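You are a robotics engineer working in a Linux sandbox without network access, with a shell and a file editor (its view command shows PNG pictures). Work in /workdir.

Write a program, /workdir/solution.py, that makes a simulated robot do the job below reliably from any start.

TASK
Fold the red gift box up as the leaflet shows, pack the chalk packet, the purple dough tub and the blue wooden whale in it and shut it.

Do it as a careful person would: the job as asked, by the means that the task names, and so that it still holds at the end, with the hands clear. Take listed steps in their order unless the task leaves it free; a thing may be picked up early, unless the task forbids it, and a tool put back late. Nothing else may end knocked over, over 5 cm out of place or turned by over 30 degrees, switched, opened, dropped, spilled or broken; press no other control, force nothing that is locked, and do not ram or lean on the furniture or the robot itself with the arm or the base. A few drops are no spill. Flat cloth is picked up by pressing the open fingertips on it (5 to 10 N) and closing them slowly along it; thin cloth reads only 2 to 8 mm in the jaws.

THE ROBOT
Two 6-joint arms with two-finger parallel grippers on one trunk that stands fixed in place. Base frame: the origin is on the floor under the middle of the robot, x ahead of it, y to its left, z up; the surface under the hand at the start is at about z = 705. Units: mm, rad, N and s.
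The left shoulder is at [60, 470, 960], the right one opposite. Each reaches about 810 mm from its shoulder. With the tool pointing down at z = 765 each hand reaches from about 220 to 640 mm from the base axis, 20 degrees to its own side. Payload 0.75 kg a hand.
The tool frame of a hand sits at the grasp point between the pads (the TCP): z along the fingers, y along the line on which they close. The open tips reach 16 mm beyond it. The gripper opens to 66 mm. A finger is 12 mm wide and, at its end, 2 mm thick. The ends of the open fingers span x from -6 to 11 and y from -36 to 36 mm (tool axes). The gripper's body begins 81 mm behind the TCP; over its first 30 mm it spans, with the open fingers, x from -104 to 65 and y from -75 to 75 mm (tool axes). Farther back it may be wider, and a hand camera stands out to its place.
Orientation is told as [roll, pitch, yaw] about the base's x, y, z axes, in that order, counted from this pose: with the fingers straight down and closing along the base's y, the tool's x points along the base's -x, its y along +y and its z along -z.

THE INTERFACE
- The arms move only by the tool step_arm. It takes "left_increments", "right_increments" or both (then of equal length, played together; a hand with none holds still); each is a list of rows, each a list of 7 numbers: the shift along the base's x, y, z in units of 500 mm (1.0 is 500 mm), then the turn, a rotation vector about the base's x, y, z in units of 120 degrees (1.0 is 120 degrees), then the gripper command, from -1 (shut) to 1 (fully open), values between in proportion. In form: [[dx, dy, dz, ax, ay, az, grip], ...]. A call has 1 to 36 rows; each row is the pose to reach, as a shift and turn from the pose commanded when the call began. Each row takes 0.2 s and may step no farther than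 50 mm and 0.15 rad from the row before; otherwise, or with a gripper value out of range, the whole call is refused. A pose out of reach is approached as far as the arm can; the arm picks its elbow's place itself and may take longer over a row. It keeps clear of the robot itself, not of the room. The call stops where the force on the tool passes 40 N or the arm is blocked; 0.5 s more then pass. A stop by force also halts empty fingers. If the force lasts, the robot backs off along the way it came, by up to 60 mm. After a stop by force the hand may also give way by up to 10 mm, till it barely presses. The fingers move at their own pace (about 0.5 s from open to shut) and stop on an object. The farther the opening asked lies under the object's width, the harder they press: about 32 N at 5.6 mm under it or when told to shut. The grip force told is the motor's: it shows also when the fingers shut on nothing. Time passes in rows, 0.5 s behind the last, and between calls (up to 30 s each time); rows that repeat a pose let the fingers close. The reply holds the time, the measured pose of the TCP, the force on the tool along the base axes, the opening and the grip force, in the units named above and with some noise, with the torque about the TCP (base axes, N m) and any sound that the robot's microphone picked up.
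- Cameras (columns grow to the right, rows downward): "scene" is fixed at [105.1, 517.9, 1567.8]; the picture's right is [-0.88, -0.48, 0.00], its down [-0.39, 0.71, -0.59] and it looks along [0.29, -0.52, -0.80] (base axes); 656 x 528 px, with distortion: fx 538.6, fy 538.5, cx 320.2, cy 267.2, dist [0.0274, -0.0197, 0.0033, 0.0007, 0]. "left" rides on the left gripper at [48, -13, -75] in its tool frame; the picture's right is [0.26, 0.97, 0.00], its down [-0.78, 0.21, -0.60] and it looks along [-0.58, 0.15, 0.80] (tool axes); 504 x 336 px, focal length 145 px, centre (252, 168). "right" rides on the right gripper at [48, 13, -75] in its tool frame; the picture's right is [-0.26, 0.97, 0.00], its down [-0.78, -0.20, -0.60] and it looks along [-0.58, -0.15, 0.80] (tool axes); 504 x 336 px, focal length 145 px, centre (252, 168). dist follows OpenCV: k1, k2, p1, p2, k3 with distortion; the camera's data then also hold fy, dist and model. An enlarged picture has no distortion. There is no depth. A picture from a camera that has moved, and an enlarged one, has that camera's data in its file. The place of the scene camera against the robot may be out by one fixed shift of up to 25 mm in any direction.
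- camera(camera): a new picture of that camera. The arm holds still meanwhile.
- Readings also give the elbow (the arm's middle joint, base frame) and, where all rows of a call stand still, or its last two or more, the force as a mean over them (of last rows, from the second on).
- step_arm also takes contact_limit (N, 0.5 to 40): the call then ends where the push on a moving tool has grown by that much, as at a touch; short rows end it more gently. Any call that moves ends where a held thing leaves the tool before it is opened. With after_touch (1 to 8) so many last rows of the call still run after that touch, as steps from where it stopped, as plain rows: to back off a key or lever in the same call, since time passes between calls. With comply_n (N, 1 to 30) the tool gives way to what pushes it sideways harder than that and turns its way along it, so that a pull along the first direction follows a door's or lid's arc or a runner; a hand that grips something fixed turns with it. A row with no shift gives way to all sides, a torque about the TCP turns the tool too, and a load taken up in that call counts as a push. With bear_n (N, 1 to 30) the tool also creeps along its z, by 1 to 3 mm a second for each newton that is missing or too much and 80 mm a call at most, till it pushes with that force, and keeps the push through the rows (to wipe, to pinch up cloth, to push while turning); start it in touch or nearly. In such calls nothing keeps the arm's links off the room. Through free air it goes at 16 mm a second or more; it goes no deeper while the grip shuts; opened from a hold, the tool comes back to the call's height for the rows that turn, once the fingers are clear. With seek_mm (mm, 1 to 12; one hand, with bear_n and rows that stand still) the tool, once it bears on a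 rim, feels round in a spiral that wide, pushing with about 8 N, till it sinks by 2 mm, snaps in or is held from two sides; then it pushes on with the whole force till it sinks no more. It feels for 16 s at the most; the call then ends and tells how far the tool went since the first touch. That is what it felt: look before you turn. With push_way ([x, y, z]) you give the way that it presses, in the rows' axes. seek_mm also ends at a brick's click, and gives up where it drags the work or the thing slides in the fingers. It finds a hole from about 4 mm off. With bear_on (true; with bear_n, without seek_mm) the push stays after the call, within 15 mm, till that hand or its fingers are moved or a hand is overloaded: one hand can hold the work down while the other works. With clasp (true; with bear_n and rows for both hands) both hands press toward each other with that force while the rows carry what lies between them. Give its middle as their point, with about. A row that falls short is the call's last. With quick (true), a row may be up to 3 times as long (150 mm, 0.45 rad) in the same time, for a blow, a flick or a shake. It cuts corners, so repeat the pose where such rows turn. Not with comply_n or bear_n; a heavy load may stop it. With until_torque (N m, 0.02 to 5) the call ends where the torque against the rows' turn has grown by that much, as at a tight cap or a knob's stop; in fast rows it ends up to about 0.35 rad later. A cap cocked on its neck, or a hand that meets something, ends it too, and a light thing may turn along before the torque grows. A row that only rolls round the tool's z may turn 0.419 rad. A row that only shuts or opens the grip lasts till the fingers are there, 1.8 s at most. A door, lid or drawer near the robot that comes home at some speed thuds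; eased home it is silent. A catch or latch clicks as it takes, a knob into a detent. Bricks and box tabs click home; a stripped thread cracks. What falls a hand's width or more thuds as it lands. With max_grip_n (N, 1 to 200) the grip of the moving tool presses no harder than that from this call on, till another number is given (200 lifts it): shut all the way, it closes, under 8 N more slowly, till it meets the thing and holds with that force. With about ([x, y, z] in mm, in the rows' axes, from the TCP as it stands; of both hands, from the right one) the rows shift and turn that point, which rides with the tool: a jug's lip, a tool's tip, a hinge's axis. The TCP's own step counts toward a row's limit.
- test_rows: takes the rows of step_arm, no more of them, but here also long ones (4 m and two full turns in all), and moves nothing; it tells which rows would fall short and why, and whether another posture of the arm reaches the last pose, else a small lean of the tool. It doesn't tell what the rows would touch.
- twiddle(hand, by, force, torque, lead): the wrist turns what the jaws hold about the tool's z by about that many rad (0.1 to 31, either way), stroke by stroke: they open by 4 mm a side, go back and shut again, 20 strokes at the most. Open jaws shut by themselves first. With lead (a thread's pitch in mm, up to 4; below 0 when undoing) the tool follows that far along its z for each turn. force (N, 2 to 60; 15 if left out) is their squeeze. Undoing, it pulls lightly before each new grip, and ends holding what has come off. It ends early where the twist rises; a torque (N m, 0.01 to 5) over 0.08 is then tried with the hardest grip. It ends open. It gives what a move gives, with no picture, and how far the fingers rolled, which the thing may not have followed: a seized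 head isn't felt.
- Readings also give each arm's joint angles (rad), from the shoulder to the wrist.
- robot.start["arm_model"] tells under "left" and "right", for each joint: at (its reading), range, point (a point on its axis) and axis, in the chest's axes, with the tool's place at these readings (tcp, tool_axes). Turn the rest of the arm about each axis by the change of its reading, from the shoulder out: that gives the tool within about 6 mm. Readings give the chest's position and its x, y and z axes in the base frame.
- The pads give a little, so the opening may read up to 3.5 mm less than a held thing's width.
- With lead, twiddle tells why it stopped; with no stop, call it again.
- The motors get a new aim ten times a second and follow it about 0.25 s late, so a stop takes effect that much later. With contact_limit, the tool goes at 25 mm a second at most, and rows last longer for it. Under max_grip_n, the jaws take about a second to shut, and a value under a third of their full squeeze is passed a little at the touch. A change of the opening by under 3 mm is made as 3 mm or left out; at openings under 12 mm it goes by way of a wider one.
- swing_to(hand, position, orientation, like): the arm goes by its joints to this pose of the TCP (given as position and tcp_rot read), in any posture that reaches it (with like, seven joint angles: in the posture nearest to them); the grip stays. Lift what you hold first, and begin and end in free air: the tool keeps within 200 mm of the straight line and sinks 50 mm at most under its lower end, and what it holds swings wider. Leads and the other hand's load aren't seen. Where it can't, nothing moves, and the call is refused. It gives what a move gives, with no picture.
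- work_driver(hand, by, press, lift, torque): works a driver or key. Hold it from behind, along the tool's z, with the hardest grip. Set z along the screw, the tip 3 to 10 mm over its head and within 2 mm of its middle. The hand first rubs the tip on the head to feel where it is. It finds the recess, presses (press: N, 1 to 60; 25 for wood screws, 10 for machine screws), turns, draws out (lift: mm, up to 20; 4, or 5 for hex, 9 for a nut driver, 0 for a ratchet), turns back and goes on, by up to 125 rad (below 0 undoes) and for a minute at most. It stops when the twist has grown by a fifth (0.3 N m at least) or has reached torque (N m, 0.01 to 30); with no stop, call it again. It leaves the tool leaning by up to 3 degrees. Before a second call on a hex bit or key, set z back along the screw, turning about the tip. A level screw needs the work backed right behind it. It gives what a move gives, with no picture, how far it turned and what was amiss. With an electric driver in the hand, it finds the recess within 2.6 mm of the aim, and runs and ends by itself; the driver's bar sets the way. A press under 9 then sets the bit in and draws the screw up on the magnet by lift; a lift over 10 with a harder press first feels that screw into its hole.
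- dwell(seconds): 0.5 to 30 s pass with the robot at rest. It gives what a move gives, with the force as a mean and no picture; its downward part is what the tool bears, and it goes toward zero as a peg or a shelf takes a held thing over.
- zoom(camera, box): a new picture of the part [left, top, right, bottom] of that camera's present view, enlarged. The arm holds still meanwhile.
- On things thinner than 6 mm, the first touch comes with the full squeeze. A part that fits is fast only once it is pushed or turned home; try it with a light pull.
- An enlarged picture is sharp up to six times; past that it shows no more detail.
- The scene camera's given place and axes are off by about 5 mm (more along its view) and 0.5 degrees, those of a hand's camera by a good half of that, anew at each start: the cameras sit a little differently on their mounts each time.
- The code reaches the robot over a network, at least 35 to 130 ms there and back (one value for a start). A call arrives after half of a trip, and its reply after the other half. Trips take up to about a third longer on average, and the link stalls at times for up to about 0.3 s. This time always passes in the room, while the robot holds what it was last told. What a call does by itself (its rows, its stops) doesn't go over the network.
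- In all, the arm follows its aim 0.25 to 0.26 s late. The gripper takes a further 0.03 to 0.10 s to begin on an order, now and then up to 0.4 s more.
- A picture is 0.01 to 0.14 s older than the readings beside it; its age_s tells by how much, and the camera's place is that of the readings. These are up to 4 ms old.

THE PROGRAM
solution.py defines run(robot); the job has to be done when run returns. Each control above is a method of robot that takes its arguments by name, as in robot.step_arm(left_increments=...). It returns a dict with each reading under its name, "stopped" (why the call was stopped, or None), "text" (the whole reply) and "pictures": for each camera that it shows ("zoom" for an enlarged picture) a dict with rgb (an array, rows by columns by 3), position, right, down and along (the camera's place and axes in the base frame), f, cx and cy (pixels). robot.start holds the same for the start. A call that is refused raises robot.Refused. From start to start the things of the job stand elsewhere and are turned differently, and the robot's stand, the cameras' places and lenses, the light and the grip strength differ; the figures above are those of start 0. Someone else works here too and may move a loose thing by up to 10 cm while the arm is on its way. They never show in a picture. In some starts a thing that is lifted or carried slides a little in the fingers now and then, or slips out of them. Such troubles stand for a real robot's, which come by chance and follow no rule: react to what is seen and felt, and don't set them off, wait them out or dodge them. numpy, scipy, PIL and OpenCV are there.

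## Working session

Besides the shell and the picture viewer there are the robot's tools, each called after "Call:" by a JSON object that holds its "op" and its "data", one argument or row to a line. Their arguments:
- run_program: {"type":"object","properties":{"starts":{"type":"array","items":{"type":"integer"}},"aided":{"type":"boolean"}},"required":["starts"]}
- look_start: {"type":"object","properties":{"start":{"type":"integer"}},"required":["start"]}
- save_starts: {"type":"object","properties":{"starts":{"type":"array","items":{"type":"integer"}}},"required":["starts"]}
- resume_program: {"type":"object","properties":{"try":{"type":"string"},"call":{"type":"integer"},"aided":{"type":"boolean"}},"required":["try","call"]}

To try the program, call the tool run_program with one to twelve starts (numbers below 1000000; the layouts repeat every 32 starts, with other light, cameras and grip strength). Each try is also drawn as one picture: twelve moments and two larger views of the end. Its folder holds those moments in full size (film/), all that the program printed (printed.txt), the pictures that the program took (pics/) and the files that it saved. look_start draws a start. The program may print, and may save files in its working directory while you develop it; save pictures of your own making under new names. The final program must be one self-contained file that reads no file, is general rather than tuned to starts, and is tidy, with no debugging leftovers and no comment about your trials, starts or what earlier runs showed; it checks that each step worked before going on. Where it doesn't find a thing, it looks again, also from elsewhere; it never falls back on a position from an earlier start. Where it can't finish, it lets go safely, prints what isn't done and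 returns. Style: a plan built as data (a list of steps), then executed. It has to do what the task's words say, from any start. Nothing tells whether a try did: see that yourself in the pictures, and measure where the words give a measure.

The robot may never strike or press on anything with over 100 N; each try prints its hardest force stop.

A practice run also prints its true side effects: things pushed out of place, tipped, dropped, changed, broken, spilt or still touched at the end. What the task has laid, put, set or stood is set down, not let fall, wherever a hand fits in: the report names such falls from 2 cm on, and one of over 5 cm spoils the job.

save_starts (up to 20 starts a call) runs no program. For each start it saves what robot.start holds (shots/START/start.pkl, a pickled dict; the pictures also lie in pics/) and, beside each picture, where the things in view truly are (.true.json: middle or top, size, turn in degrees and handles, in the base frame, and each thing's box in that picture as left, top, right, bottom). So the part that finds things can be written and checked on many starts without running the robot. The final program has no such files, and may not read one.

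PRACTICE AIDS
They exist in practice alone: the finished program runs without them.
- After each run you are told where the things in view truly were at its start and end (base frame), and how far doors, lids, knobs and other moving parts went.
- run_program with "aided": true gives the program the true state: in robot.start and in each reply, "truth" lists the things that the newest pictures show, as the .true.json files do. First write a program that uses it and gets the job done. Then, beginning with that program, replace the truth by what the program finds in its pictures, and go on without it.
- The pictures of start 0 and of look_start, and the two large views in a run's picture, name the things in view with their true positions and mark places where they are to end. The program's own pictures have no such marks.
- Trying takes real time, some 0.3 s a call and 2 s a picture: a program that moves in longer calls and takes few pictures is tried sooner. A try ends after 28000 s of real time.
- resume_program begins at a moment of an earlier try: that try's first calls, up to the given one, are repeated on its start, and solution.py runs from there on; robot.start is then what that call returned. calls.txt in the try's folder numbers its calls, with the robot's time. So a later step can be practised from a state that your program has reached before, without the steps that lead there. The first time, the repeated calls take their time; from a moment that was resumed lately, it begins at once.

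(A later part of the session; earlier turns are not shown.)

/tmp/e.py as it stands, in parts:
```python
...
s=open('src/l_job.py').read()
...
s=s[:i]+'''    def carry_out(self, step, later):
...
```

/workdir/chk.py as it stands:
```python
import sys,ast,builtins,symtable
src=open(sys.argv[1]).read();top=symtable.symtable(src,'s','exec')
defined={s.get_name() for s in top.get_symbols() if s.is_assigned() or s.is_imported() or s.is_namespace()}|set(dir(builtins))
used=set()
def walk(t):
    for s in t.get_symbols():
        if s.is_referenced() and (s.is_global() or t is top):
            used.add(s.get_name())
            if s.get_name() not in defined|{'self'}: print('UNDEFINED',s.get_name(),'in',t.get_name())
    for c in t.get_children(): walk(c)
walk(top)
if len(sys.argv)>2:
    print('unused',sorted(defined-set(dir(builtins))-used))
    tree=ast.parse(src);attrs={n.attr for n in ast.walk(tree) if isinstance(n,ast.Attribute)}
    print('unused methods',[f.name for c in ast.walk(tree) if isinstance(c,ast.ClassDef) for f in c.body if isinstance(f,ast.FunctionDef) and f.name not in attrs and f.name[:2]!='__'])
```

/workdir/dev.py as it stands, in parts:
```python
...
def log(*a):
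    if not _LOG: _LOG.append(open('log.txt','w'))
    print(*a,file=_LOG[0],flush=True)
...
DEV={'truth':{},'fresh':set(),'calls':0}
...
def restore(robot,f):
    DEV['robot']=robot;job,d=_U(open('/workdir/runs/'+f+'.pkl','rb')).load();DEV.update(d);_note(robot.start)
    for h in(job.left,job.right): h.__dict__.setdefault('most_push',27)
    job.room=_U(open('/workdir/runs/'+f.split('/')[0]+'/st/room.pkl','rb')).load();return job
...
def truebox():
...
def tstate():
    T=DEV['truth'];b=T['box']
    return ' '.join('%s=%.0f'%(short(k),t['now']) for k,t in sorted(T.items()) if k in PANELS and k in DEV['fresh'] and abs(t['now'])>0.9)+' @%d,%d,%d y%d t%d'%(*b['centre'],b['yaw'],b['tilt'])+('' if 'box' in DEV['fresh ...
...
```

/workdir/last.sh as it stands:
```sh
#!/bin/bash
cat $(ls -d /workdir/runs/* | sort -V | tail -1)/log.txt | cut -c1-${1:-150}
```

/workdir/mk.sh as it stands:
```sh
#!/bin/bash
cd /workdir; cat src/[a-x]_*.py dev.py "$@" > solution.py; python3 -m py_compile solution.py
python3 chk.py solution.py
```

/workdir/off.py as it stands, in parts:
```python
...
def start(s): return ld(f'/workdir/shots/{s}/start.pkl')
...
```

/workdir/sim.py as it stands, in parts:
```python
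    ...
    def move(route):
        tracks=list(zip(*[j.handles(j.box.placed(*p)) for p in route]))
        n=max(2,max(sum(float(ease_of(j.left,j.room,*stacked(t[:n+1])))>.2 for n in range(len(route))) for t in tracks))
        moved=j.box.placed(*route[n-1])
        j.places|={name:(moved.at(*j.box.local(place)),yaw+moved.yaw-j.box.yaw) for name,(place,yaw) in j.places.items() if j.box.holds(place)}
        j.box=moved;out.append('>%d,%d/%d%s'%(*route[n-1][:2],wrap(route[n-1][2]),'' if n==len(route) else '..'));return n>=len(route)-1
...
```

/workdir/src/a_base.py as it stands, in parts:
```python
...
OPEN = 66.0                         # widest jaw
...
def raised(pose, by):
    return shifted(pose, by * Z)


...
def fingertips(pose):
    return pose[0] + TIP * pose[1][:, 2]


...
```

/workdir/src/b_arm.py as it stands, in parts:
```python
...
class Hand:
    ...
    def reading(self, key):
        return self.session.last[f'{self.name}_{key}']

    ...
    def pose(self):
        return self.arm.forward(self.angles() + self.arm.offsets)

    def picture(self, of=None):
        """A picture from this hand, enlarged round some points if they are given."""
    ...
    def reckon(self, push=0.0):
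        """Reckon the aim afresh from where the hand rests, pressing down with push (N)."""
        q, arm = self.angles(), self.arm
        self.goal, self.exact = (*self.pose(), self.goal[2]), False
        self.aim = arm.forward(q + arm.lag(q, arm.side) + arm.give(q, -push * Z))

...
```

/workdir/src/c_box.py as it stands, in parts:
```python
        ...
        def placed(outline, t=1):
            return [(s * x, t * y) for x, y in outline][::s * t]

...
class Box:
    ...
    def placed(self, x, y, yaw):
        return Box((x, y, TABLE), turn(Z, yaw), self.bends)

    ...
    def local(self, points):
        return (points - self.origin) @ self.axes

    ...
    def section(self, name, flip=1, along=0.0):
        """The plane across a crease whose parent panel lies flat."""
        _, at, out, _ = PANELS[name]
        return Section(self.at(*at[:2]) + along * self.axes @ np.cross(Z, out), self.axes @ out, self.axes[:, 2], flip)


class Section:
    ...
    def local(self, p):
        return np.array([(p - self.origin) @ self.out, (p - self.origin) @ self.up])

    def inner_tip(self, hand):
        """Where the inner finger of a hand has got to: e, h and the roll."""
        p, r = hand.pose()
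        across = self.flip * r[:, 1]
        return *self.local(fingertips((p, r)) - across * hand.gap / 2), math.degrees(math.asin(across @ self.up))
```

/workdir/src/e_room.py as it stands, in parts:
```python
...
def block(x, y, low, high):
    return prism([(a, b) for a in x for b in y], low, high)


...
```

View /workdir/v.png

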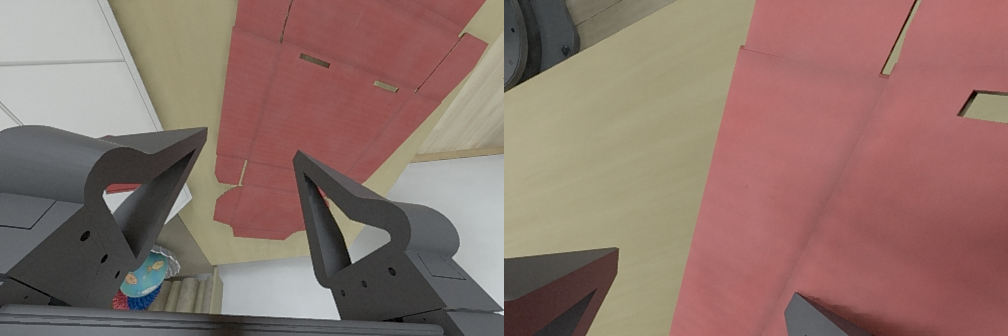

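```bash
cd /workdir && cat > r.py <<'E'
def run(robot):
    j=restore(robot,'117_start100/st/65');j.session.last=robot.start;h=j.left;h.goal=(*h.pose(),h.gap);h.reckon(15)
    j.box=j.box.placed(489,477,-19);sec=j.box.section('right side',-1)
    def say(t):
        T=DEV['truth'];b=T['box'];log(t,'in %.1f %.1f r%.0f'%sec.inner_tip(h),'gap %.0f sq %.0f'%(h.gap,h.squeeze),np.round(h.reading('ft_force')),tstate())
    def pic(n):
        p=h.picture(fingertips(h.pose())+block((-45,45),(-45,45),0,0));cv2.imwrite('p%s.png'%n,p['rgb'][...,::-1])
    say('start');pic(0)
    e,hh,roll=sec.inner_tip(h)
    h.move(sec.pose(e,hh+3,roll,h.gap),(None,));say('unload')
    h.move(sec.pose(e,hh+3,roll-15,OPEN),(None,),(None,));say('open');pic(1)
    h.move(raised(h.goal,15),(None,));say('lift');pic(2)
    h.move(raised(h.goal,20),(None,));say('lift');pic(3)
E
./mk.sh r.py
```

```text
(no output)
```

Call:
{"op": "resume_program", "data": {
  "try": "117_start100",
  "call": 89,
  "aided": true
}}

```text
start 100: the program ran to its end; ended at 159 s after 12 calls; force stops 0; side effects: none; picture: runs/118_start100/film.png
truly, at the start (base frame, mm): red gift box middle [451.0, 311.0, 706.0], turned -17.0 degrees; chalk packet middle [596.0, -128.0, 720.0], turned -86.0 degrees; red gift box inside top [451.0, 313.0, 708.0], turned -17.0 degrees; purple dough tub middle [510.0, -137.0, 725.0], turned -91.0 degrees; blue wooden whale middle [427.0, -120.0, 720.0], turned -99.0 degrees; tray of presents middle [510.0, -127.0, 712.0], turned -91.0 degrees; red gift box wall top middle [412.0, 186.0, 706.0], turned to -0.0 degrees (shut 90.0, open 0.0); red gift box inner wall middle [404.0, 159.0, 706.0], turned to -0.0 degrees (shut 90.0, open 0.0); red gift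 box front wall middle [421.0, 214.0, 706.0], turned to -0.0 degrees (shut 90.0, open 0.0); red gift box left front ear middle [309.0, 248.0, 706.0], turned to -0.0 degrees (shut 90.0, open 0.0); red gift box left side middle [339.0, 346.0, 706.0], turned to -0.0 degrees (shut 90.0, open 0.0); red gift box right front ear middle [532.0, 179.0, 706.0], turned to -0.0 degrees (shut 90.0, open 0.0); red gift box right side middle [563.0, 277.0, 706.0], turned to 0.0 degrees (shut 90.0, open 0.0); red gift box back wall middle [481.0, 409.0, 706.0], turned to -0.0 degrees (shut 90.0, open 0.0); red gift box left back ear middle [370.0, 443.0, 706.0], turned to 0.0 degrees (shut 90.0, open 0.0); middle birch drawer middle [481.0, -178.0, 591.0], slid to 0.0 (shut 0.0, open 304.0)
truly, at the end (base frame, mm): red gift box middle [471.0, 487.0, 707.0], turned -22.0 degrees; chalk packet middle [596.0, -128.0, 720.0], turned -86.0 degrees; red gift box inside top [472.0, 489.0, 708.0], turned -22.0 degrees; purple dough tub middle [510.0, -137.0, 725.0], turned -91.0 degrees; blue wooden whale middle [427.0, -120.0, 720.0], turned -99.0 degrees; red gift box right side middle [578.0, 445.0, 718.0], turned to 26.8 degrees (shut 90.0, open 0.0); red gift box right front ear middle [540.0, 350.0, 718.0], turned to -0.0 degrees (shut 90.0, open 0.0); red gift box right back ear middle [615.0, 540.0, 718.0], turned to 0.2 degrees (shut 90.0, open 0.0); red gift box front wall middle [434.0, 392.0, 707.0], turned to 0.0 degrees (shut 90.0, open 0.0); red gift box back wall middle [509.0, 582.0, 707.0], turned to -0.0 degrees (shut 90.0, open 0.0); red gift box wall top middle [423.0, 365.0, 707.0], turned to -0.0 degrees (shut 90.0, open 0.0); red gift box inner wall middle [412.0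, 339.0, 707.0], turned to -0.0 degrees (shut 90.0, open 0.0); red gift box right lid wing middle [645.0, 636.0, 707.0], turned to 0.1 degrees (shut 90.0, open 0.0); red gift box left side middle [362.0, 530.0, 707.0], turned to 0.2 degrees (shut 90.0, open 0.0); red gift box lid middle [545.0, 672.0, 706.0], turned to 0.0 degrees (shut 90.0, open 0.0); gift box leaflet middle [800.0, 381.0, 838.0], turned -92.0 degrees
truly, parts that move: red gift box wall top turns from 90 (shut) to 0 (open) degrees: -0 at the start, -0 to -0 on the way, -0 at the end; red gift box inner wall turns from 90 (shut) to 0 (open) degrees: -0 at the start, -0 to -0 on the way, -0 at the end; red gift box front wall turns from 90 (shut) to 0 (open) degrees: -0 at the start, -0 to 0.2 on the way, 0 at the end; red gift box left front ear turns from 90 (shut) to 0 (open) degrees: -0 at the start, -0 to -0 on the way, -0 at the end; red gift box left side turns from 90 (shut) to 0 (open) degrees: -0 at the start, -0 to 0.2 on the way, 0.2 at the end; red gift box right front ear turns from 90 (shut) to 0 (open) degrees: -0 at the start, -0 to -0 on the way, -0 at the end; red gift box right side turns from 90 (shut) to 0 (open) degrees: 0 at the start, 0 to 55.6 on the way, 26.8 at the end; red gift box back wall turns from 90 (shut) to 0 (open) degrees: -0 at the start, -0 to 0.1 on the way, -0 at the end
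```

```bash
cd /workdir && ./last.sh; python3 -c "
import cv2,numpy as np,glob
d=sorted(glob.glob('runs/118*'))[-1]
im=[cv2.imread(d+'/p%d.png'%i) for i in (0,1,3)]
cv2.imwrite('v.png',cv2.resize(np.hstack(im),None,fx=.75,fy=.75))"
```

```text
start in -9.4 5.2 r49 gap 52 sq 8 [ 6. -1. 24.] rs=56 @485,485,706 y-20 t0
unload in -12.0 5.4 r49 gap 50 sq 0 [ 5.  0. 11.] rs=27 @483,485,706 y-20 t0
open in -12.9 5.0 r33 gap 65 sq 0 [-11.   0.  27.] rs=27 @481,486,706 y-20 t0
lift in -22.5 5.8 r32 gap 65 sq 0 [4. 0. 3.] rs=27 @473,487,706 y-21 t0
lift in -25.8 20.3 r31 gap 66 sq 0 [ 2.  1. -3.] rs=27 @471,487,707 y-22 t0
```

View /workdir/v.png

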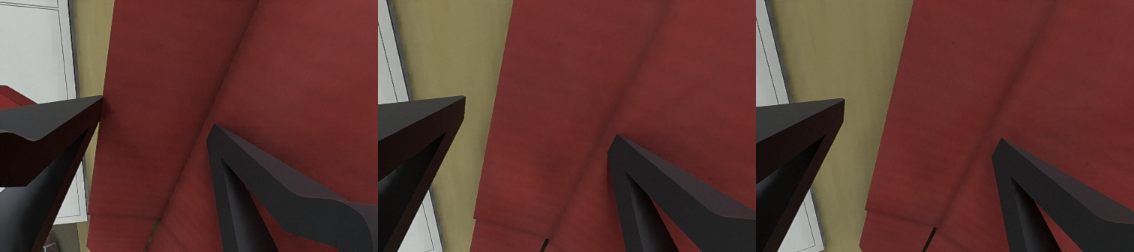

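```bash
cd /workdir && cat > r.py <<'E'
def run(robot):
    j=restore(robot,'117_start100/st/65');j.session.last=robot.start;h=j.left;h.goal=(*h.pose(),66);h.reckon(0)
    log(robot.start.get('pictures',{}).keys(),robot.step_arm(left_increments=[[0,0,0,0,0,0,1]]).get('pictures',{}).keys())
    j.box=j.box.placed(489,477,-19);sec=j.box.section('right side',-1)
    def say(t):
        T=DEV['truth'];b=T['box'];log(t,'in %.1f %.1f r%.0f'%sec.inner_tip(h),'gap %.0f sq %.0f'%(h.gap,h.squeeze),np.round(h.reading('ft_force')),tstate(),truebox().local(fingertips(h.pose())))
    def pic(n):
        p=h.picture(fingertips(h.pose())+block((-45,45),(-45,45),0,0));cv2.imwrite('p%s.png'%n,p['rgb'][...,::-1])
    say('start');pic(0)
    e,hh,roll=sec.inner_tip(h)
    h.move(sec.pose(e,10,roll,66),(None,));say('down');pic(1)
    h.move(sec.pose(e,10,0,66),(None,));say('level')
    h.move(sec.pose(e,25,-15,66),(None,));say('pry');pic(2)
    h.move(raised(h.goal,40),(None,));say('lift');pic(3)
E
./mk.sh r.py
```

```text
(no output)
```

Call:
{"op": "resume_program", "data": {
  "try": "117_start100",
  "call": 92,
  "aided": true
}}

```text
start 100: the program ran to its end; ended at 166 s after 13 calls; force stops 0; side effects: none; picture: runs/119_start100/film.png
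truly, at the start (base frame, mm): red gift box middle [451.0, 311.0, 706.0], turned -17.0 degrees; chalk packet middle [596.0, -128.0, 720.0], turned -86.0 degrees; red gift box inside top [451.0, 313.0, 708.0], turned -17.0 degrees; purple dough tub middle [510.0, -137.0, 725.0], turned -91.0 degrees; blue wooden whale middle [427.0, -120.0, 720.0], turned -99.0 degrees; tray of presents middle [510.0, -127.0, 712.0], turned -91.0 degrees; red gift box wall top middle [412.0, 186.0, 706.0], turned to -0.0 degrees (shut 90.0, open 0.0); red gift box inner wall middle [404.0, 159.0, 706.0], turned to -0.0 degrees (shut 90.0, open 0.0); red gift box front wall middle [421.0, 214.0, 706.0], turned to -0.0 degrees (shut 90.0, open 0.0); red gift box left front ear middle [309.0, 248.0, 706.0], turned to -0.0 degrees (shut 90.0, open 0.0); red gift box left side middle [339.0, 346.0, 706.0], turned to -0.0 degrees (shut 90.0, open 0.0); red gift box right front ear middle [532.0, 179.0, 706.0], turned to -0.0 degrees (shut 90.0, open 0.0); red gift box right side middle [563.0, 277.0, 706.0], turned to 0.0 degrees (shut 90.0, open 0.0); red gift box back wall middle [481.0, 409.0, 706.0], turned to -0.0 degrees (shut 90.0, open 0.0); red gift box left back ear middle [370.0, 443.0, 706.0], turned to 0.0 degrees (shut 90.0, open 0.0); middle birch drawer middle [481.0, -178.0, 591.0], slid to 0.0 (shut 0.0, open 304.0)
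truly, at the end (base frame, mm): red gift box middle [491.0, 490.0, 707.0], turned -22.0 degrees; chalk packet middle [596.0, -128.0, 720.0], turned -86.0 degrees; red gift box inside top [492.0, 491.0, 708.0], turned -22.0 degrees; purple dough tub middle [510.0, -137.0, 725.0], turned -91.0 degrees; blue wooden whale middle [427.0, -120.0, 720.0], turned -99.0 degrees; red gift box right side middle [597.0, 446.0, 718.0], turned to 25.2 degrees (shut 90.0, open 0.0); red gift box right back ear middle [636.0, 541.0, 718.0], turned to 0.2 degrees (shut 90.0, open 0.0); red gift box right front ear middle [558.0, 352.0, 718.0], turned to 0.4 degrees (shut 90.0, open 0.0); red gift box back wall middle [530.0, 584.0, 707.0], turned to -0.3 degrees (shut 90.0, open 0.0); red gift box front wall middle [452.0, 395.0, 707.0], turned to 0.3 degrees (shut 90.0, open 0.0); red gift box wall top middle [441.0, 368.0, 707.0], turned to -0.1 degrees (shut 90.0, open 0.0); gift box leaflet middle [800.0, 381.0, 838.0], turned -92.0 degrees; red gift box right lid wing middle [666.0, 637.0, 707.0], turned to 1.3 degrees (shut 90.0, open 0.0); red gift box inner wall middle [431.0, 342.0, 707.0], turned to -0.1 degrees (shut 90.0, open 0.0); red gift box lid middle [567.0, 674.0, 707.0], turned to 0.2 degrees (shut 90.0, open 0.0); red gift box left side middle [383.0, 534.0, 707.0], turned to 0.2 degrees (shut 90.0, open 0.0)
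truly, parts that move: red gift box wall top turns from 90 (shut) to 0 (open) degrees: -0 at the start, -0.1 to -0 on the way, -0.1 at the end; red gift box inner wall turns from 90 (shut) to 0 (open) degrees: -0 at the start, -0.1 to -0 on the way, -0.1 at the end; red gift box front wall turns from 90 (shut) to 0 (open) degrees: -0 at the start, -0 to 0.5 on the way, 0.3 at the end; red gift box left front ear turns from 90 (shut) to 0 (open) degrees: -0 at the start, -0 to -0 on the way, -0 at the end; red gift box left side turns from 90 (shut) to 0 (open) degrees: -0 at the start, -0 to 0.3 on the way, 0.2 at the end; red gift box right front ear turns from 90 (shut) to 0 (open) degrees: -0 at the start, -0 to 0.4 on the way, 0.4 at the end; red gift box right side turns from 90 (shut) to 0 (open) degrees: 0 at the start, 0 to 55.6 on the way, 25.2 at the end; red gift box back wall turns from 90 (shut) to 0 (open) degrees: -0 at the start, -2.4 to 0.4 on the way, -0.3 at the end
```

```bash
cd /workdir && ./last.sh; python3 -c "
import cv2,numpy as np,glob
d=sorted(glob.glob('runs/119*'))[-1]
im=[cv2.imread(d+'/p%d.png'%i) for i in (0,1,3)]
cv2.imwrite('v.png',cv2.resize(np.hstack(im),None,fx=.75,fy=.75))"
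```

```text
dict_keys([]) dict_keys([])
start in -7.7 76.8 r35 gap 66 sq 0 [ 1. -0. -2.] bw=-2 rlw=1 rs=25 @493,483,811 y-20 t23 [109.6  -6.5  95.6]
down in -1.9 17.5 r35 gap 66 sq 0 [-0.  0.  0.] rlw=1 rs=25 @499,485,751 y-21 t23 [109.9  -5.7  36.5]
level in -3.1 19.2 r0 gap 66 sq 0 [-4. -0.  1.] rlw=1 rs=25 @491,490,707 y-22 t0 [124.2  -4.7  19.5]
pry in -2.9 35.7 r-14 gap 66 sq 0 [-7.  0.  1.] rlw=1 rs=25 @491,490,707 y-22 t0 [123.2  -2.8  27.6]
lift in -4.2 71.1 r-15 gap 66 sq 0 [ 7. -0. -2.] rlw=1 rs=25 @491,490,707 y-22 t0 [121.9  -4.   62.8]
```

View /workdir/v.png

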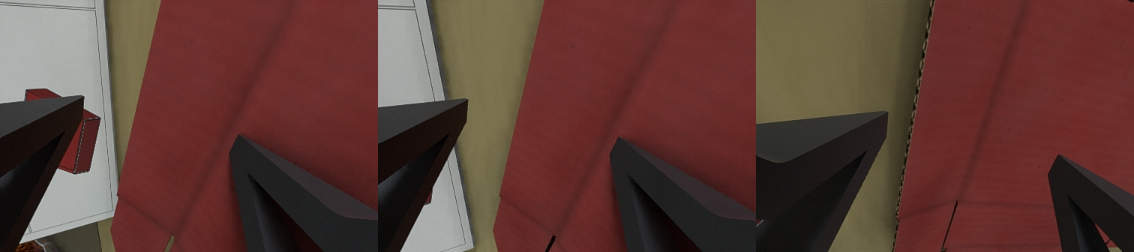

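```bash
cd /workdir && wc -l src/*.py dev.py && cat src/a_base.py src/b_arm.py src/c_box.py
```

```text
   112 src/a_base.py
   315 src/b_arm.py
   135 src/c_box.py
   246 src/d_see.py
   105 src/e_room.py
    81 src/f_fold.py
    63 src/g_eyes.py
   125 src/h_place.py
   337 src/i_skills.py
   147 src/j_pack.py
    79 src/k_shut.py
   301 src/l_job.py
    25 src/m_plan.py
    16 src/y_run.py
   117 dev.py
  2204 total
import math
import re
from functools import partial
from itertools import product, takewhile

import numpy as np
import cv2
from scipy.ndimage import binary_opening, distance_transform_edt, grey_erosion, map_coordinates, maximum_filter1d
from scipy.optimize import least_squares
from scipy.spatial.transform import Rotation

X, Y, Z = np.eye(3)
DOWN = np.diag([-1.0, 1.0, -1.0])   # tool axes with the fingers straight down
TIP = 16.0                          # fingertips beyond the TCP
OPEN = 66.0                         # widest jaw
TABLE = 705.0                       # height of the table top


class Failed(Exception):
    """A step could not be done."""


# ---------------------------------------------------------------- geometry

def unit(v):
    v = np.asarray(v, float)
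    return v / np.linalg.norm(v)


def rot(axis, angle):
    x, y, z = axis
    k = np.array([[0, -z, y], [z, 0, -x], [-y, x, 0]])
    return np.eye(3) + math.sin(angle) * k + (1 - math.cos(angle)) * k @ k


def turn(axis, degrees):
    return rot(axis, math.radians(degrees))


def exp_rot(v):
    angle = np.linalg.norm(v)
    return np.eye(3) if angle < 1e-12 else rot(np.asarray(v) / angle, angle)


def log_rot(r):
    return Rotation.from_matrix(r).as_rotvec()


def sind(a):
    return np.sin(np.radians(a))


def cosd(a):
    return np.cos(np.radians(a))


def heading(v):
    return math.degrees(math.atan2(v[1], v[0]))


def toward(degrees):
    return np.array([cosd(degrees), sind(degrees), 0.0])


def wrap(degrees):
    return (degrees + 180) % 360 - 180


def tool(yaw, lean_to=0.0, lean=0.0):
    """Tool axes: turned by yaw, with the wrist leaning toward the heading lean_to."""
    return turn((-sind(lean_to), cosd(lean_to), 0), lean) @ turn(Z, yaw) @ DOWN


def leaned(pose, pivot, change):
    """The pose turned about a point."""
    return (pivot + change @ (pose[0] - pivot), change @ pose[1], *pose[2:])


def shifted(pose, by):
    return (pose[0] + by, *pose[1:])


def raised(pose, by):
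    return shifted(pose, by * Z)


def jaws(pose, gap):
    return (*pose[:2], gap)


def fingertips(pose):
    return pose[0] + TIP * pose[1][:, 2]


def between_rows(rows, count):
    """The rows with evenly spaced ones between them."""
    return np.vstack([np.linspace(a, b, count, endpoint=False) for a, b in zip(rows, rows[1:])] + [rows[-1:]])


def project(cam, points):
    d = np.asarray(points, float) - cam['position']
    depth = np.maximum(d @ cam['along'], 1.0)
    x, y = d @ cam['right'] / depth, d @ cam['down'] / depth
    if 'dist' in cam:
        k1, k2, p1, p2, k3 = cam['dist']
        r2 = np.minimum(x * x + y * y, 2)
        g = 1 + k1 * r2 + k2 * r2 ** 2 + k3 * r2 ** 3
        x, y = (x * g + 2 * p1 * x * y + p2 * (r2 + 2 * x * x),
                y * g + p1 * (r2 + 2 * y * y) + 2 * p2 * x * y)
    return np.stack([cam['cx'] + cam['f'] * x, cam['cy'] + cam.get('fy', cam['f']) * y], -1)


# ---------------------------------------------------------------- the arms

class Arm:
    """Kinematics and friction of one arm. Its angles are: swivel, shoulder, elbow, roll, pitch, roll."""

    # Lag of each joint behind its aim (rad): constant, per load, per side, per side and load.
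    FRICTION = np.array([[0, 0, 4, 0], [0, 0, 8, 5], [0, 0, 6, 5], [0, 0, 3, 0], [0, 0, 4, 0], [0, 0, 5, 0]]) / 1000
    FRICTION_SPREAD = np.array([2, 12, 3, 4]) / 1000
    STIFFNESS = np.array([350, 350, 400, 140, 140, 100])     # N m per rad

    def __init__(self, start, name):
        model = start['arm_model'][name]
        shoulder, elbow, wrist = (np.array(model['point'][j]) for j in (1, 3, 5))
        self.shoulder = shoulder + np.round(start['chest position'], -1)
        self.upper, self.fore = np.linalg.norm(elbow - shoulder), np.linalg.norm(wrist - elbow)
        self.hand = np.linalg.norm(model['tcp'] - wrist)
        self.crank = model['at'][3] - math.acos(unit(elbow - shoulder) @ unit(wrist - elbow))
        self.sense = np.sign(model['axis'][0][2])
        self.limits = np.delete(model['range'], 2, 0) + np.array([0, 1, -1, 0, 0, 0])[:, None] * self.crank
        self.offsets = np.zeros(6)      # true joint angles less the read ones
        self.mount = np.zeros(6)        # shift and turn of the hand camera on its mount
        self.side = np.zeros(6)         # the way each joint last slid, -1 to 1
        self.friction = self.FRICTION.copy()
        self.lags = []

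    def chain(self, q):
        """TCP, tool axes, and a point and the axis of every joint."""
        r, p, points, axes = np.eye(3), self.shoulder, [], []
        for axis, angle, length in zip((Z, Y, Y, Z, Y, Z), q, (0, self.upper, self.fore, 0, self.hand, 0)):
            points.append(p)
            axes.append(r @ axis)
            r = r @ rot(axis, angle)
            p = p + length * r[:, 2]
        return p, r, np.array(points), np.array(axes)

    def forward(self, q):
        return self.chain(q)[:2]

    def inverse(self, p, r, near=None):
        d = p - self.hand * r[:, 2] - self.shoulder
        bend = math.acos(np.clip((d @ d - self.upper ** 2 - self.fore ** 2) / (2 * self.upper * self.fore), -1, 1))
        tilt = math.atan2(math.hypot(d[0], d[1]), d[2]) - math.atan2(self.fore * math.sin(bend),
                                                                     self.upper + self.fore * math.cos(bend))
        swivel = math.atan2(d[1], d[0])
        m = (rot(Z, swivel) @ rot(Y, tilt + bend)).T @ r
        q = np.array([swivel, tilt, bend, math.atan2(m[1, 2], m[0, 2]), math.acos(np.clip(m[2, 2], -1, 1)),
                      math.atan2(m[2, 1], -m[2, 0])])
        if near is not None:
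            q += 2 * np.pi * np.round((near - q) / (2 * np.pi))
        return q

    def margins(self, p, r):
        """How far (rad) paths, which run along the last axis, keep from the joint limits and from singular postures."""
        d = p - self.hand * r[..., 2] - self.shoulder
        out = np.hypot(d[..., 0], d[..., 1])
        stretch = (np.sum(d * d, -1) - self.upper ** 2 - self.fore ** 2) / (2 * self.upper * self.fore)
        bend = np.arccos(np.clip(stretch, -1, 1))
        tilt = np.arctan2(out, d[..., 2]) - np.arctan2(self.fore * np.sin(bend), self.upper + self.fore * np.cos(bend))
        swivel = np.arctan2(d[..., 1], d[..., 0])
        angles = np.stack([swivel, tilt + bend], -1)
        m = Rotation.from_euler('ZY', angles.reshape(-1, 2)).inv().as_matrix().reshape(r.shape) @ r
        q = np.stack([swivel, tilt, bend, np.unwrap(np.arctan2(m[..., 1, 2], m[..., 0, 2])),
                      np.arccos(np.clip(m[..., 2, 2], -1, 1)), np.unwrap(np.arctan2(m[..., 2, 1], -m[..., 2, 0]))], -1)
        q -= self.offsets
        return np.min([(q - self.limits[:, 0]).min(-1), (self.limits[:, 1] - q).min(-1), 2 * (q[..., 4] - 0.1),
                       q[..., 2] - 0.2 - np.maximum(stretch - 1, 0), (out - 130) / 300], 0).min(-1)

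    def margin(self, poses):
        return float(self.margins(np.array([pose[0] for pose in poses]), np.array([pose[1] for pose in poses])))

    def pulled_in(self, pose):
        """The pose, moved level toward the shoulder if the arm would have to stretch for it."""
        d = pose[0] - self.hand * pose[1][:, 2] - self.shoulder
        excess = math.hypot(d[0], d[1]) - math.sqrt(max(0, (self.upper + self.fore - 12) ** 2 - d[2] ** 2))
        return shifted(pose, -max(0, excess) * toward(heading(d)))

    def robot_angles(self, q):
        s = self.sense
        return [float(v) for v in (s * q[0], q[1] - self.crank, 0, q[2] + self.crank, s * q[3], q[4], s * q[5])]

    def friction_terms(self, q, side):
        p, r, points, axes = self.chain(q)
        masses = [((points[1] + points[2]) / 2, 1), ((points[2] + points[4]) / 2, 3),
                  (p - 120 * r[:, 2] - 10 * r[:, 0], 5)]
        load = 0.0012 * sum(np.sum(axes * np.cross(c - points, -Z), 1) * (np.arange(6) <= last) for c, last in masses)
        return np.stack([np.ones(6), load, side, side * np.abs(load)], 1)

    def lag(self, q, side):
        return np.sum(self.friction_terms(q, side) * self.friction, 1)

    def give(self, q, force):
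        """How far the joints give when the fingertips exert this force."""
        p, r, points, axes = self.chain(q)
        return np.cross(axes, p + TIP * r[:, 2] - points) @ force / 1000 / self.STIFFNESS

    def learn(self, q, side, lag, slid):
        """Refit the friction to the lags seen after free moves, the latest counting most."""
        self.lags = self.lags[-59:] + [(self.friction_terms(q, side), lag, slid)]
        terms, lags, used = (np.array(v) for v in zip(*self.lags))
        weights = used * 0.93 ** np.arange(len(lags))[::-1, None] / 0.0015 ** 2
        for j in range(6):
            f, w = terms[:, j], weights[:, j]
            self.friction[j] = self.FRICTION[j] + np.linalg.solve(
                f.T @ (f * w[:, None]) + np.diag(self.FRICTION_SPREAD ** -2),
                f.T @ (w * (lags[:, j] - f @ self.FRICTION[j])))

    def camera(self, picture, offsets=None, mount=None, angles=None):
        """The picture with its camera where it truly was, or where it is at other joint angles."""
        offsets = self.offsets if offsets is None else offsets
        mount = self.mount if mount is None else mount
        p, r = self.forward(picture['angles'])
        true_p, true_r = self.forward((picture['angles'] if angles is None else angles) + offsets)
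        m = true_r @ exp_rot(mount[3:]) @ r.T
        return dict(picture, position=true_p + true_r @ (r.T @ (picture['position'] - p) + mount[:3]),
                    **{k: m @ picture[k] for k in ('right', 'down', 'along')})


class Hand:
    """Moves one hand through poses (TCP, tool axes, jaw gap) given as they truly are."""

    def __init__(self, session, name):
        self.session, self.name = session, name
        self.arm = Arm(session.last, name)
        self.aim = self.read()          # the pose that the robot has been told
        self.exact = False              # whether that is known rather than reckoned
        self.most_push = 27.0           # the hardest that it is asked to press (N)
        self.goal = (*self.read(), self.gap)
        self.lens = dict(session.last['pictures'][name], angles=self.angles())

    def reading(self, key):
        return self.session.last[f'{self.name}_{key}']

    @property
    def gap(self):
        return self.reading('finger_gap')

    @property
    def squeeze(self):
        return self.reading('gripper_force')

    def read(self):
        return np.array(self.reading('position')), Rotation.from_euler('xyz', self.reading('tcp_rot')).as_matrix() @ DOWN

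    def angles(self):
        near = np.delete(self.reading('joint angles'), 2) * [self.arm.sense, 1, 1, self.arm.sense, 1, self.arm.sense]
        return self.arm.inverse(*self.read(), near)

    def pose(self):
        return self.arm.forward(self.angles() + self.arm.offsets)

    def picture(self, of=None):
        """A picture from this hand, enlarged round some points if they are given."""
        self.session.call('dwell', seconds=0.5)
        if of is None:
            shot = self.session.call('camera', camera=self.name)['pictures'][self.name]
        else:
            size = np.array(self.lens['rgb'].shape[1::-1])
            pixels = np.clip(project(self.arm.camera(self.lens, angles=self.angles()), of), 0, size)
            half = size * np.clip((np.ptp(pixels, axis=0) / size).max(), 1 / 6, 0.98) / 2
            middle = np.clip((pixels.min(0) + pixels.max(0)) / 2, half, size - half)
            frame = np.r_[middle - half, middle + half].round().astype(int).tolist()
            shot = self.session.call('zoom', camera=self.name, box=frame)['pictures']['zoom']
        return dict(shot, angles=self.angles(), gap=self.gap, red=redness(shot['rgb']),
                    hidden=behind_fingers(shot, self.read(), self.gap))

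    def view(self, of=None):
        return self.arm.camera(self.picture(of))

    def swing(self, pose):
        """Go by the joints through free air. This also makes the aim known exactly."""
        q = self.arm.inverse(*pose[:2]) - self.arm.offsets
        before = self.angles()
        self.aim, self.exact = self.arm.forward(q), True
        stopped = self.session.call('swing_to', hand=self.name, position=self.aim[0].tolist(), like=self.arm.robot_angles(q),
                                    orientation=Rotation.from_matrix(self.aim[1] @ DOWN).as_euler('xyz').tolist())['stopped']
        if stopped:
            self.halt(before, self.goal[2], stopped)
            raise Failed('the arm met something on its way')
        self.arm.side = np.clip(self.arm.side + (self.angles() - before) / 0.001, -1, 1)
        self.goal = (*self.pose(), self.goal[2])

    def path(self, waypoints, step=30.0, swivel=0.09):
        """Poses along straight lines through the waypoints; None keeps that part of the pose."""
        (p, r, g), poses = self.goal, []
        for waypoint in waypoints:
            p2, r2, g2 = (old if new is None else new for old, new in zip((p, r, g), (*waypoint, None, None)))
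            v = log_rot(r2 @ r.T)
            n = max(1, math.ceil(np.linalg.norm(p2 - p) / step), math.ceil(np.linalg.norm(v) / swivel))
            poses += [(p + (p2 - p) * t, exp_rot(v * t) @ r, g + (g2 - g) * t) for t in np.arange(1, n + 1) / n]
            p, r, g = np.asarray(p2, float), r2, g2
        return poses

    def rows(self, poses, pushes):
        """For each pose, joint aims that lead it by the joints' lag and give, in steps that the robot takes."""
        arm, rows = self.arm, []
        q, side, told = self.angles() + arm.offsets, arm.side, arm.inverse(*self.aim, self.angles())
        for index, (pose, push) in enumerate(zip(poses, pushes)):
            new = arm.inverse(*pose[:2], q)
            side = np.clip(side + (new - q) / 0.001, -1, 1)
            aim = new - arm.offsets + arm.lag(new, side) + arm.give(new, -push * Z)
            (p, r), (p2, r2) = arm.forward(told), arm.forward(aim)
            n = math.ceil(max(1, np.linalg.norm(p2 - p) / 45, np.linalg.norm(log_rot(r2 @ r.T)) / 0.135,
                              np.abs(aim - told).max() / 0.2))
            rows += [dict(index=index, goal=pose, angles=told + (aim - told) * k / n, side=side,
                          slid=np.abs(new - q) > 0.004) for k in range(1, n + 1)]
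            q, told = new, aim
        return rows

    def increment(self, row):
        (p0, r0), (p, r) = self.aim, self.arm.forward(row['angles'])
        return [*((p - p0) / 500).tolist(), *(log_rot(r @ r0.T) / math.radians(120)).tolist(),
                float(np.clip(2 * row['goal'][2] / OPEN - 1, -1, 1))]

    def arrive(self, row):
        self.aim, self.goal, self.arm.side = self.arm.forward(row['angles']), row['goal'], row['side']

    def halt(self, before, gap, why):
        """Take note of where a stop has left the hand."""
        self.arm.side = np.clip(self.arm.side + (self.angles() - before) / 0.001, -1, 1)
        self.goal, self.exact = (*self.pose(), gap), False
        self.aim = self.arm.forward(self.angles() + self.arm.lag(self.angles(), self.arm.side) * ('measured one' not in why))

    def reckon(self, push=0.0):
        """Reckon the aim afresh from where the hand rests, pressing down with push (N)."""
        q, arm = self.angles(), self.arm
        self.goal, self.exact = (*self.pose(), self.goal[2]), False
        self.aim = arm.forward(q + arm.lag(q, arm.side) + arm.give(q, -push * Z))

    def play(self, poses, push=0.0, free=False, carrying=False, **options):
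        """Run through the poses, pressing down with push (N). Returns why the robot stopped early, or None."""
        pushes = np.broadcast_to(push, len(poses))
        rows = self.rows(poses, pushes)
        while rows:
            increments = list(takewhile(lambda v: np.linalg.norm(v[3:6]) < 1, map(self.increment, rows[:36])))
            last, before = rows[len(increments) - 1], self.angles()
            stopped = self.session.call('step_arm', **{f'{self.name}_increments': increments}, **options)['stopped']
            if stopped:
                at = re.search(r'row (\d+)', stopped)
                last = rows[min(int(at[1]), len(increments)) - 1] if at else last
                self.halt(before, last['goal'][2], stopped)
                if carrying or 'left the tool' not in stopped:
                    return stopped
                rest = last['index'] + 1        # card that slides out of the jaws is no reason to stop
                return self.play(poses[rest:], pushes[rest:], **options)
            self.arrive(last)
            rows = rows[len(increments):]
            self.exact &= 'bear_n' not in options
            if free and self.exact:
                self.arm.learn(self.angles(), last['side'], last['angles'] - self.angles(), last['slid'])
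        return None

    def move(self, *waypoints, step=30.0, swivel=0.09, **options):
        return self.play(self.path(waypoints, step, swivel), **options)

    def fly(self, *waypoints, within=None):
        """Move through free air, easing in; with a tolerance, trim what error is left."""
        poses = [self.goal] + self.path(waypoints)
        (p, r, _), (p2, r2, g) = poses[-2:]
        v = log_rot(r2 @ r.T)
        stopped = self.play(poses[1:-1] + [(p + (p2 - p) * t, exp_rot(v * t) @ r, g) for t in (0.6, 0.85, 1)], free=True)
        for _ in range(4):
            if stopped or within is None or np.linalg.norm(self.pose()[0] - p2) < within:
                break
            stopped = self.trim()
        return stopped

    def trim(self):
        """Shift the aim by what the hand has missed its goal by."""
        arm = self.arm
        wanted = arm.inverse(*self.goal[:2], self.angles()) - arm.offsets
        row = dict(goal=self.goal, angles=wanted + arm.lag(wanted, arm.side), side=arm.side)
        self.reckon()
        stopped = self.session.call('step_arm', **{f'{self.name}_increments': [self.increment(row)] * 2})['stopped']
        self.arrive(row)
        return stopped

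    def touch(self, depth, force=5):
        """Sink slowly by up to depth. True if the hand met something."""
        return self.move((self.goal[0] - depth * Z,), step=0.7, contact_limit=force) is not None


def play_together(tracks, **options):
    """Run both hands through their poses, which lie close together, in step. Returns why they stopped early, or None."""
    session = next(iter(tracks)).session
    rows = {hand: hand.rows(poses, np.zeros(len(poses))) for hand, poses in tracks.items()}
    count = max(map(len, rows.values()))
    for first in range(0, count, 36):
        part = {hand: (own + own[-1:] * count)[first:min(count, first + 36)] for hand, own in rows.items()}
        before = {hand: hand.angles() for hand in tracks}
        stopped = session.call('step_arm', **{f'{hand.name}_increments': [hand.increment(row) for row in own]
                                              for hand, own in part.items()}, **options)['stopped']
        for hand, own in part.items():
            hand.halt(before[hand], own[-1]['goal'][2], stopped) if stopped else hand.arrive(own[-1])
        if stopped:
            return stopped
    return None


class Session:
    """The robot with its latest readings."""

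    def __init__(self, robot):
        self.robot, self.last, self.clicks = robot, robot.start, 0

    def call(self, name, **arguments):
        try:
            reply = getattr(self.robot, name)(**arguments)
        except self.robot.Refused as why:
            raise Failed(f'the robot refused a move ({why})') from why
        if 'left_position' in reply:
            self.last = reply
        self.clicks += sum(line.count('click') for line in reply['text'].splitlines() if line.startswith('heard'))
        return reply


# ---------------------------------------------------------------- the box

CARD = 3.0      # thickness


def box_panels():
    """name: (parent, a point of its crease, direction away from the crease, outline), on the flat blank.

    The origin is the middle of the floor and y points toward the lid."""
    def both(half):
        return half + [(-x, y) for x, y in half[::-1]]

    panels = {
        'floor': (None, (0, 0), (1, 0), both([(91.5, -76.6), (91.5, 76.6)])),
        'front wall': ('floor', (0, -76.6), (0, -1), both([(93.5, -127.7), (93.5, -76.6)])),
        'wall top': ('front wall', (0, -127.7), (0, -1), both([(89, -134.5), (89, -127.7)])),
        'inner wall': ('wall top', (0, -134.5), (0, -1),
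                       both([(33, -185), (35, -188), (65, -188), (67, -185), (86, -185), (89, -134.5)])),
        'back wall': ('floor', (0, 76.6), (0, 1), both([(93.5, 76.6), (93.5, 127.6)])),
        'lid': ('back wall', (0, 127.6), (0, 1), both([(87.2, 127.6), (87.2, 270.7)])),
        'lid flap': ('lid', (0, 270.7), (0, 1), both([(82, 270.7), (70.5, 314)])),
    }
    for side, s in (('right', 1), ('left', -1)):
        def placed(outline, t=1):
            return [(s * x, t * y) for x, y in outline][::s * t]

        panels[f'{side} side'] = ('floor', (91.5 * s, 0), (s, 0),
                                  placed([(91.5, -73.2), (143, -73.2), (143, 73.2), (91.5, 73.2)]))
        for end, t in (('front', -1), ('back', 1)):
            panels[f'{side} {end} ear'] = (f'{side} side', (118 * s, 73.2 * t), (0, t),
                                           placed([(95, 73.2), (141, 73.2), (141, 113.5), (131, 133), (95, 133)], t))
        panels[f'{side} lid wing'] = ('lid', (87.2 * s, 212), (s, 0),
                                      placed([(87.2, 135), (100, 142), (112, 153), (130, 182), (130, 248), (87.2, 264)]))
    return {name: (parent, np.array([*at, CARD / 2]), np.array([*out, 0.0]), np.array(outline, float))
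            for name, (parent, at, out, outline) in panels.items()}


PANELS = box_panels()
HULLS = {name: cv2.convexHull(panel[3].astype('f4'))[:, 0].astype(float) for name, panel in PANELS.items()}


def offspring(name):
    """A panel and all that hang on it."""
    return [name] + [n for child, panel in PANELS.items() if panel[0] == name for n in offspring(child)]


class Box:
    """Where the box stands and how far each crease is bent (degrees)."""

    def __init__(self, origin, axes, bends=None):
        self.origin, self.axes = np.array(origin, float), axes
        self.bends = dict.fromkeys(PANELS, 0.0) | (bends or {})

    def frames(self):
        """For each panel, the turn and shift that take it from the flat blank to the room."""
        frames = {None: (self.axes, self.origin)}
        for name, (parent, at, out, _) in PANELS.items():
            r, t = frames[parent]
            bend = turn((out[1], -out[0], 0), self.bends[name])
            frames[name] = (r @ bend, t + r @ (at - bend @ at))
        return frames

    @property
    def yaw(self):
        return heading(self.axes[:, 0])

    def placed(self, x, y, yaw):
        return Box((x, y, TABLE), turn(Z, yaw), self.bends)

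    def bent(self, bends):
        return Box(self.origin, self.axes, self.bends | bends)

    def corners(self, names=PANELS):
        """The corners of each of these panels."""
        frames = self.frames()
        return [np.c_[HULLS[name], np.full(len(HULLS[name]), CARD / 2)] @ frames[name][0].T + frames[name][1]
                for name in names]

    @property
    def top(self):
        return np.vstack(self.corners())[:, 2].max()

    def distance(self, points, but=()):
        """How far the points are from the nearest card, but for some panels."""
        nearest, frames = np.inf, self.frames()
        for name in PANELS.keys() - but:
            (r, t), hull = frames[name], HULLS[name]
            flat = (points - t) @ r
            beside = np.linalg.norm(flat[..., :2] - np.clip(flat[..., :2], hull.min(0), hull.max(0)), axis=-1)
            nearest = np.minimum(nearest, np.hypot(beside, flat[..., 2] - CARD / 2))
        return nearest

    def at(self, x, y, z=0.0):
        return self.origin + self.axes @ (x, y, z)

    def local(self, points):
        return (points - self.origin) @ self.axes

    def holds(self, point):
        return (np.abs(self.local(point)[:2]) < (90, 75)).all()

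    def section(self, name, flip=1, along=0.0):
        """The plane across a crease whose parent panel lies flat."""
        _, at, out, _ = PANELS[name]
        return Section(self.at(*at[:2]) + along * self.axes @ np.cross(Z, out), self.axes @ out, self.axes[:, 2], flip)


class Section:
    """A plane across a crease: e points outward from the crease, h up from the table.

    The jaws close in this plane; roll lifts the outer finger above the inner one."""

    def __init__(self, origin, out, up, flip):
        self.origin, self.out, self.up, self.flip = origin, out, up, flip

    def point(self, e, h):
        return self.origin + e * self.out + h * self.up

    def pose(self, e, h, roll, gap, finger=-1):
        """The pose with the tip of the inner finger (-1), the outer one (1) or their middle (0) at (e, h)."""
        across = self.out * cosd(roll) + self.up * sind(roll)
        z = self.out * sind(roll) - self.up * cosd(roll)
        y = across * self.flip
        return self.point(e, h) - finger * across * gap / 2 - TIP * z, np.stack([np.cross(y, z), y, z], 1), gap

    def local(self, p):
        return np.array([(p - self.origin) @ self.out, (p - self.origin) @ self.up])

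    def inner_tip(self, hand):
        """Where the inner finger of a hand has got to: e, h and the roll."""
        p, r = hand.pose()
        across = self.flip * r[:, 1]
        return *self.local(fingertips((p, r)) - across * hand.gap / 2), math.degrees(math.asin(across @ self.up))
```

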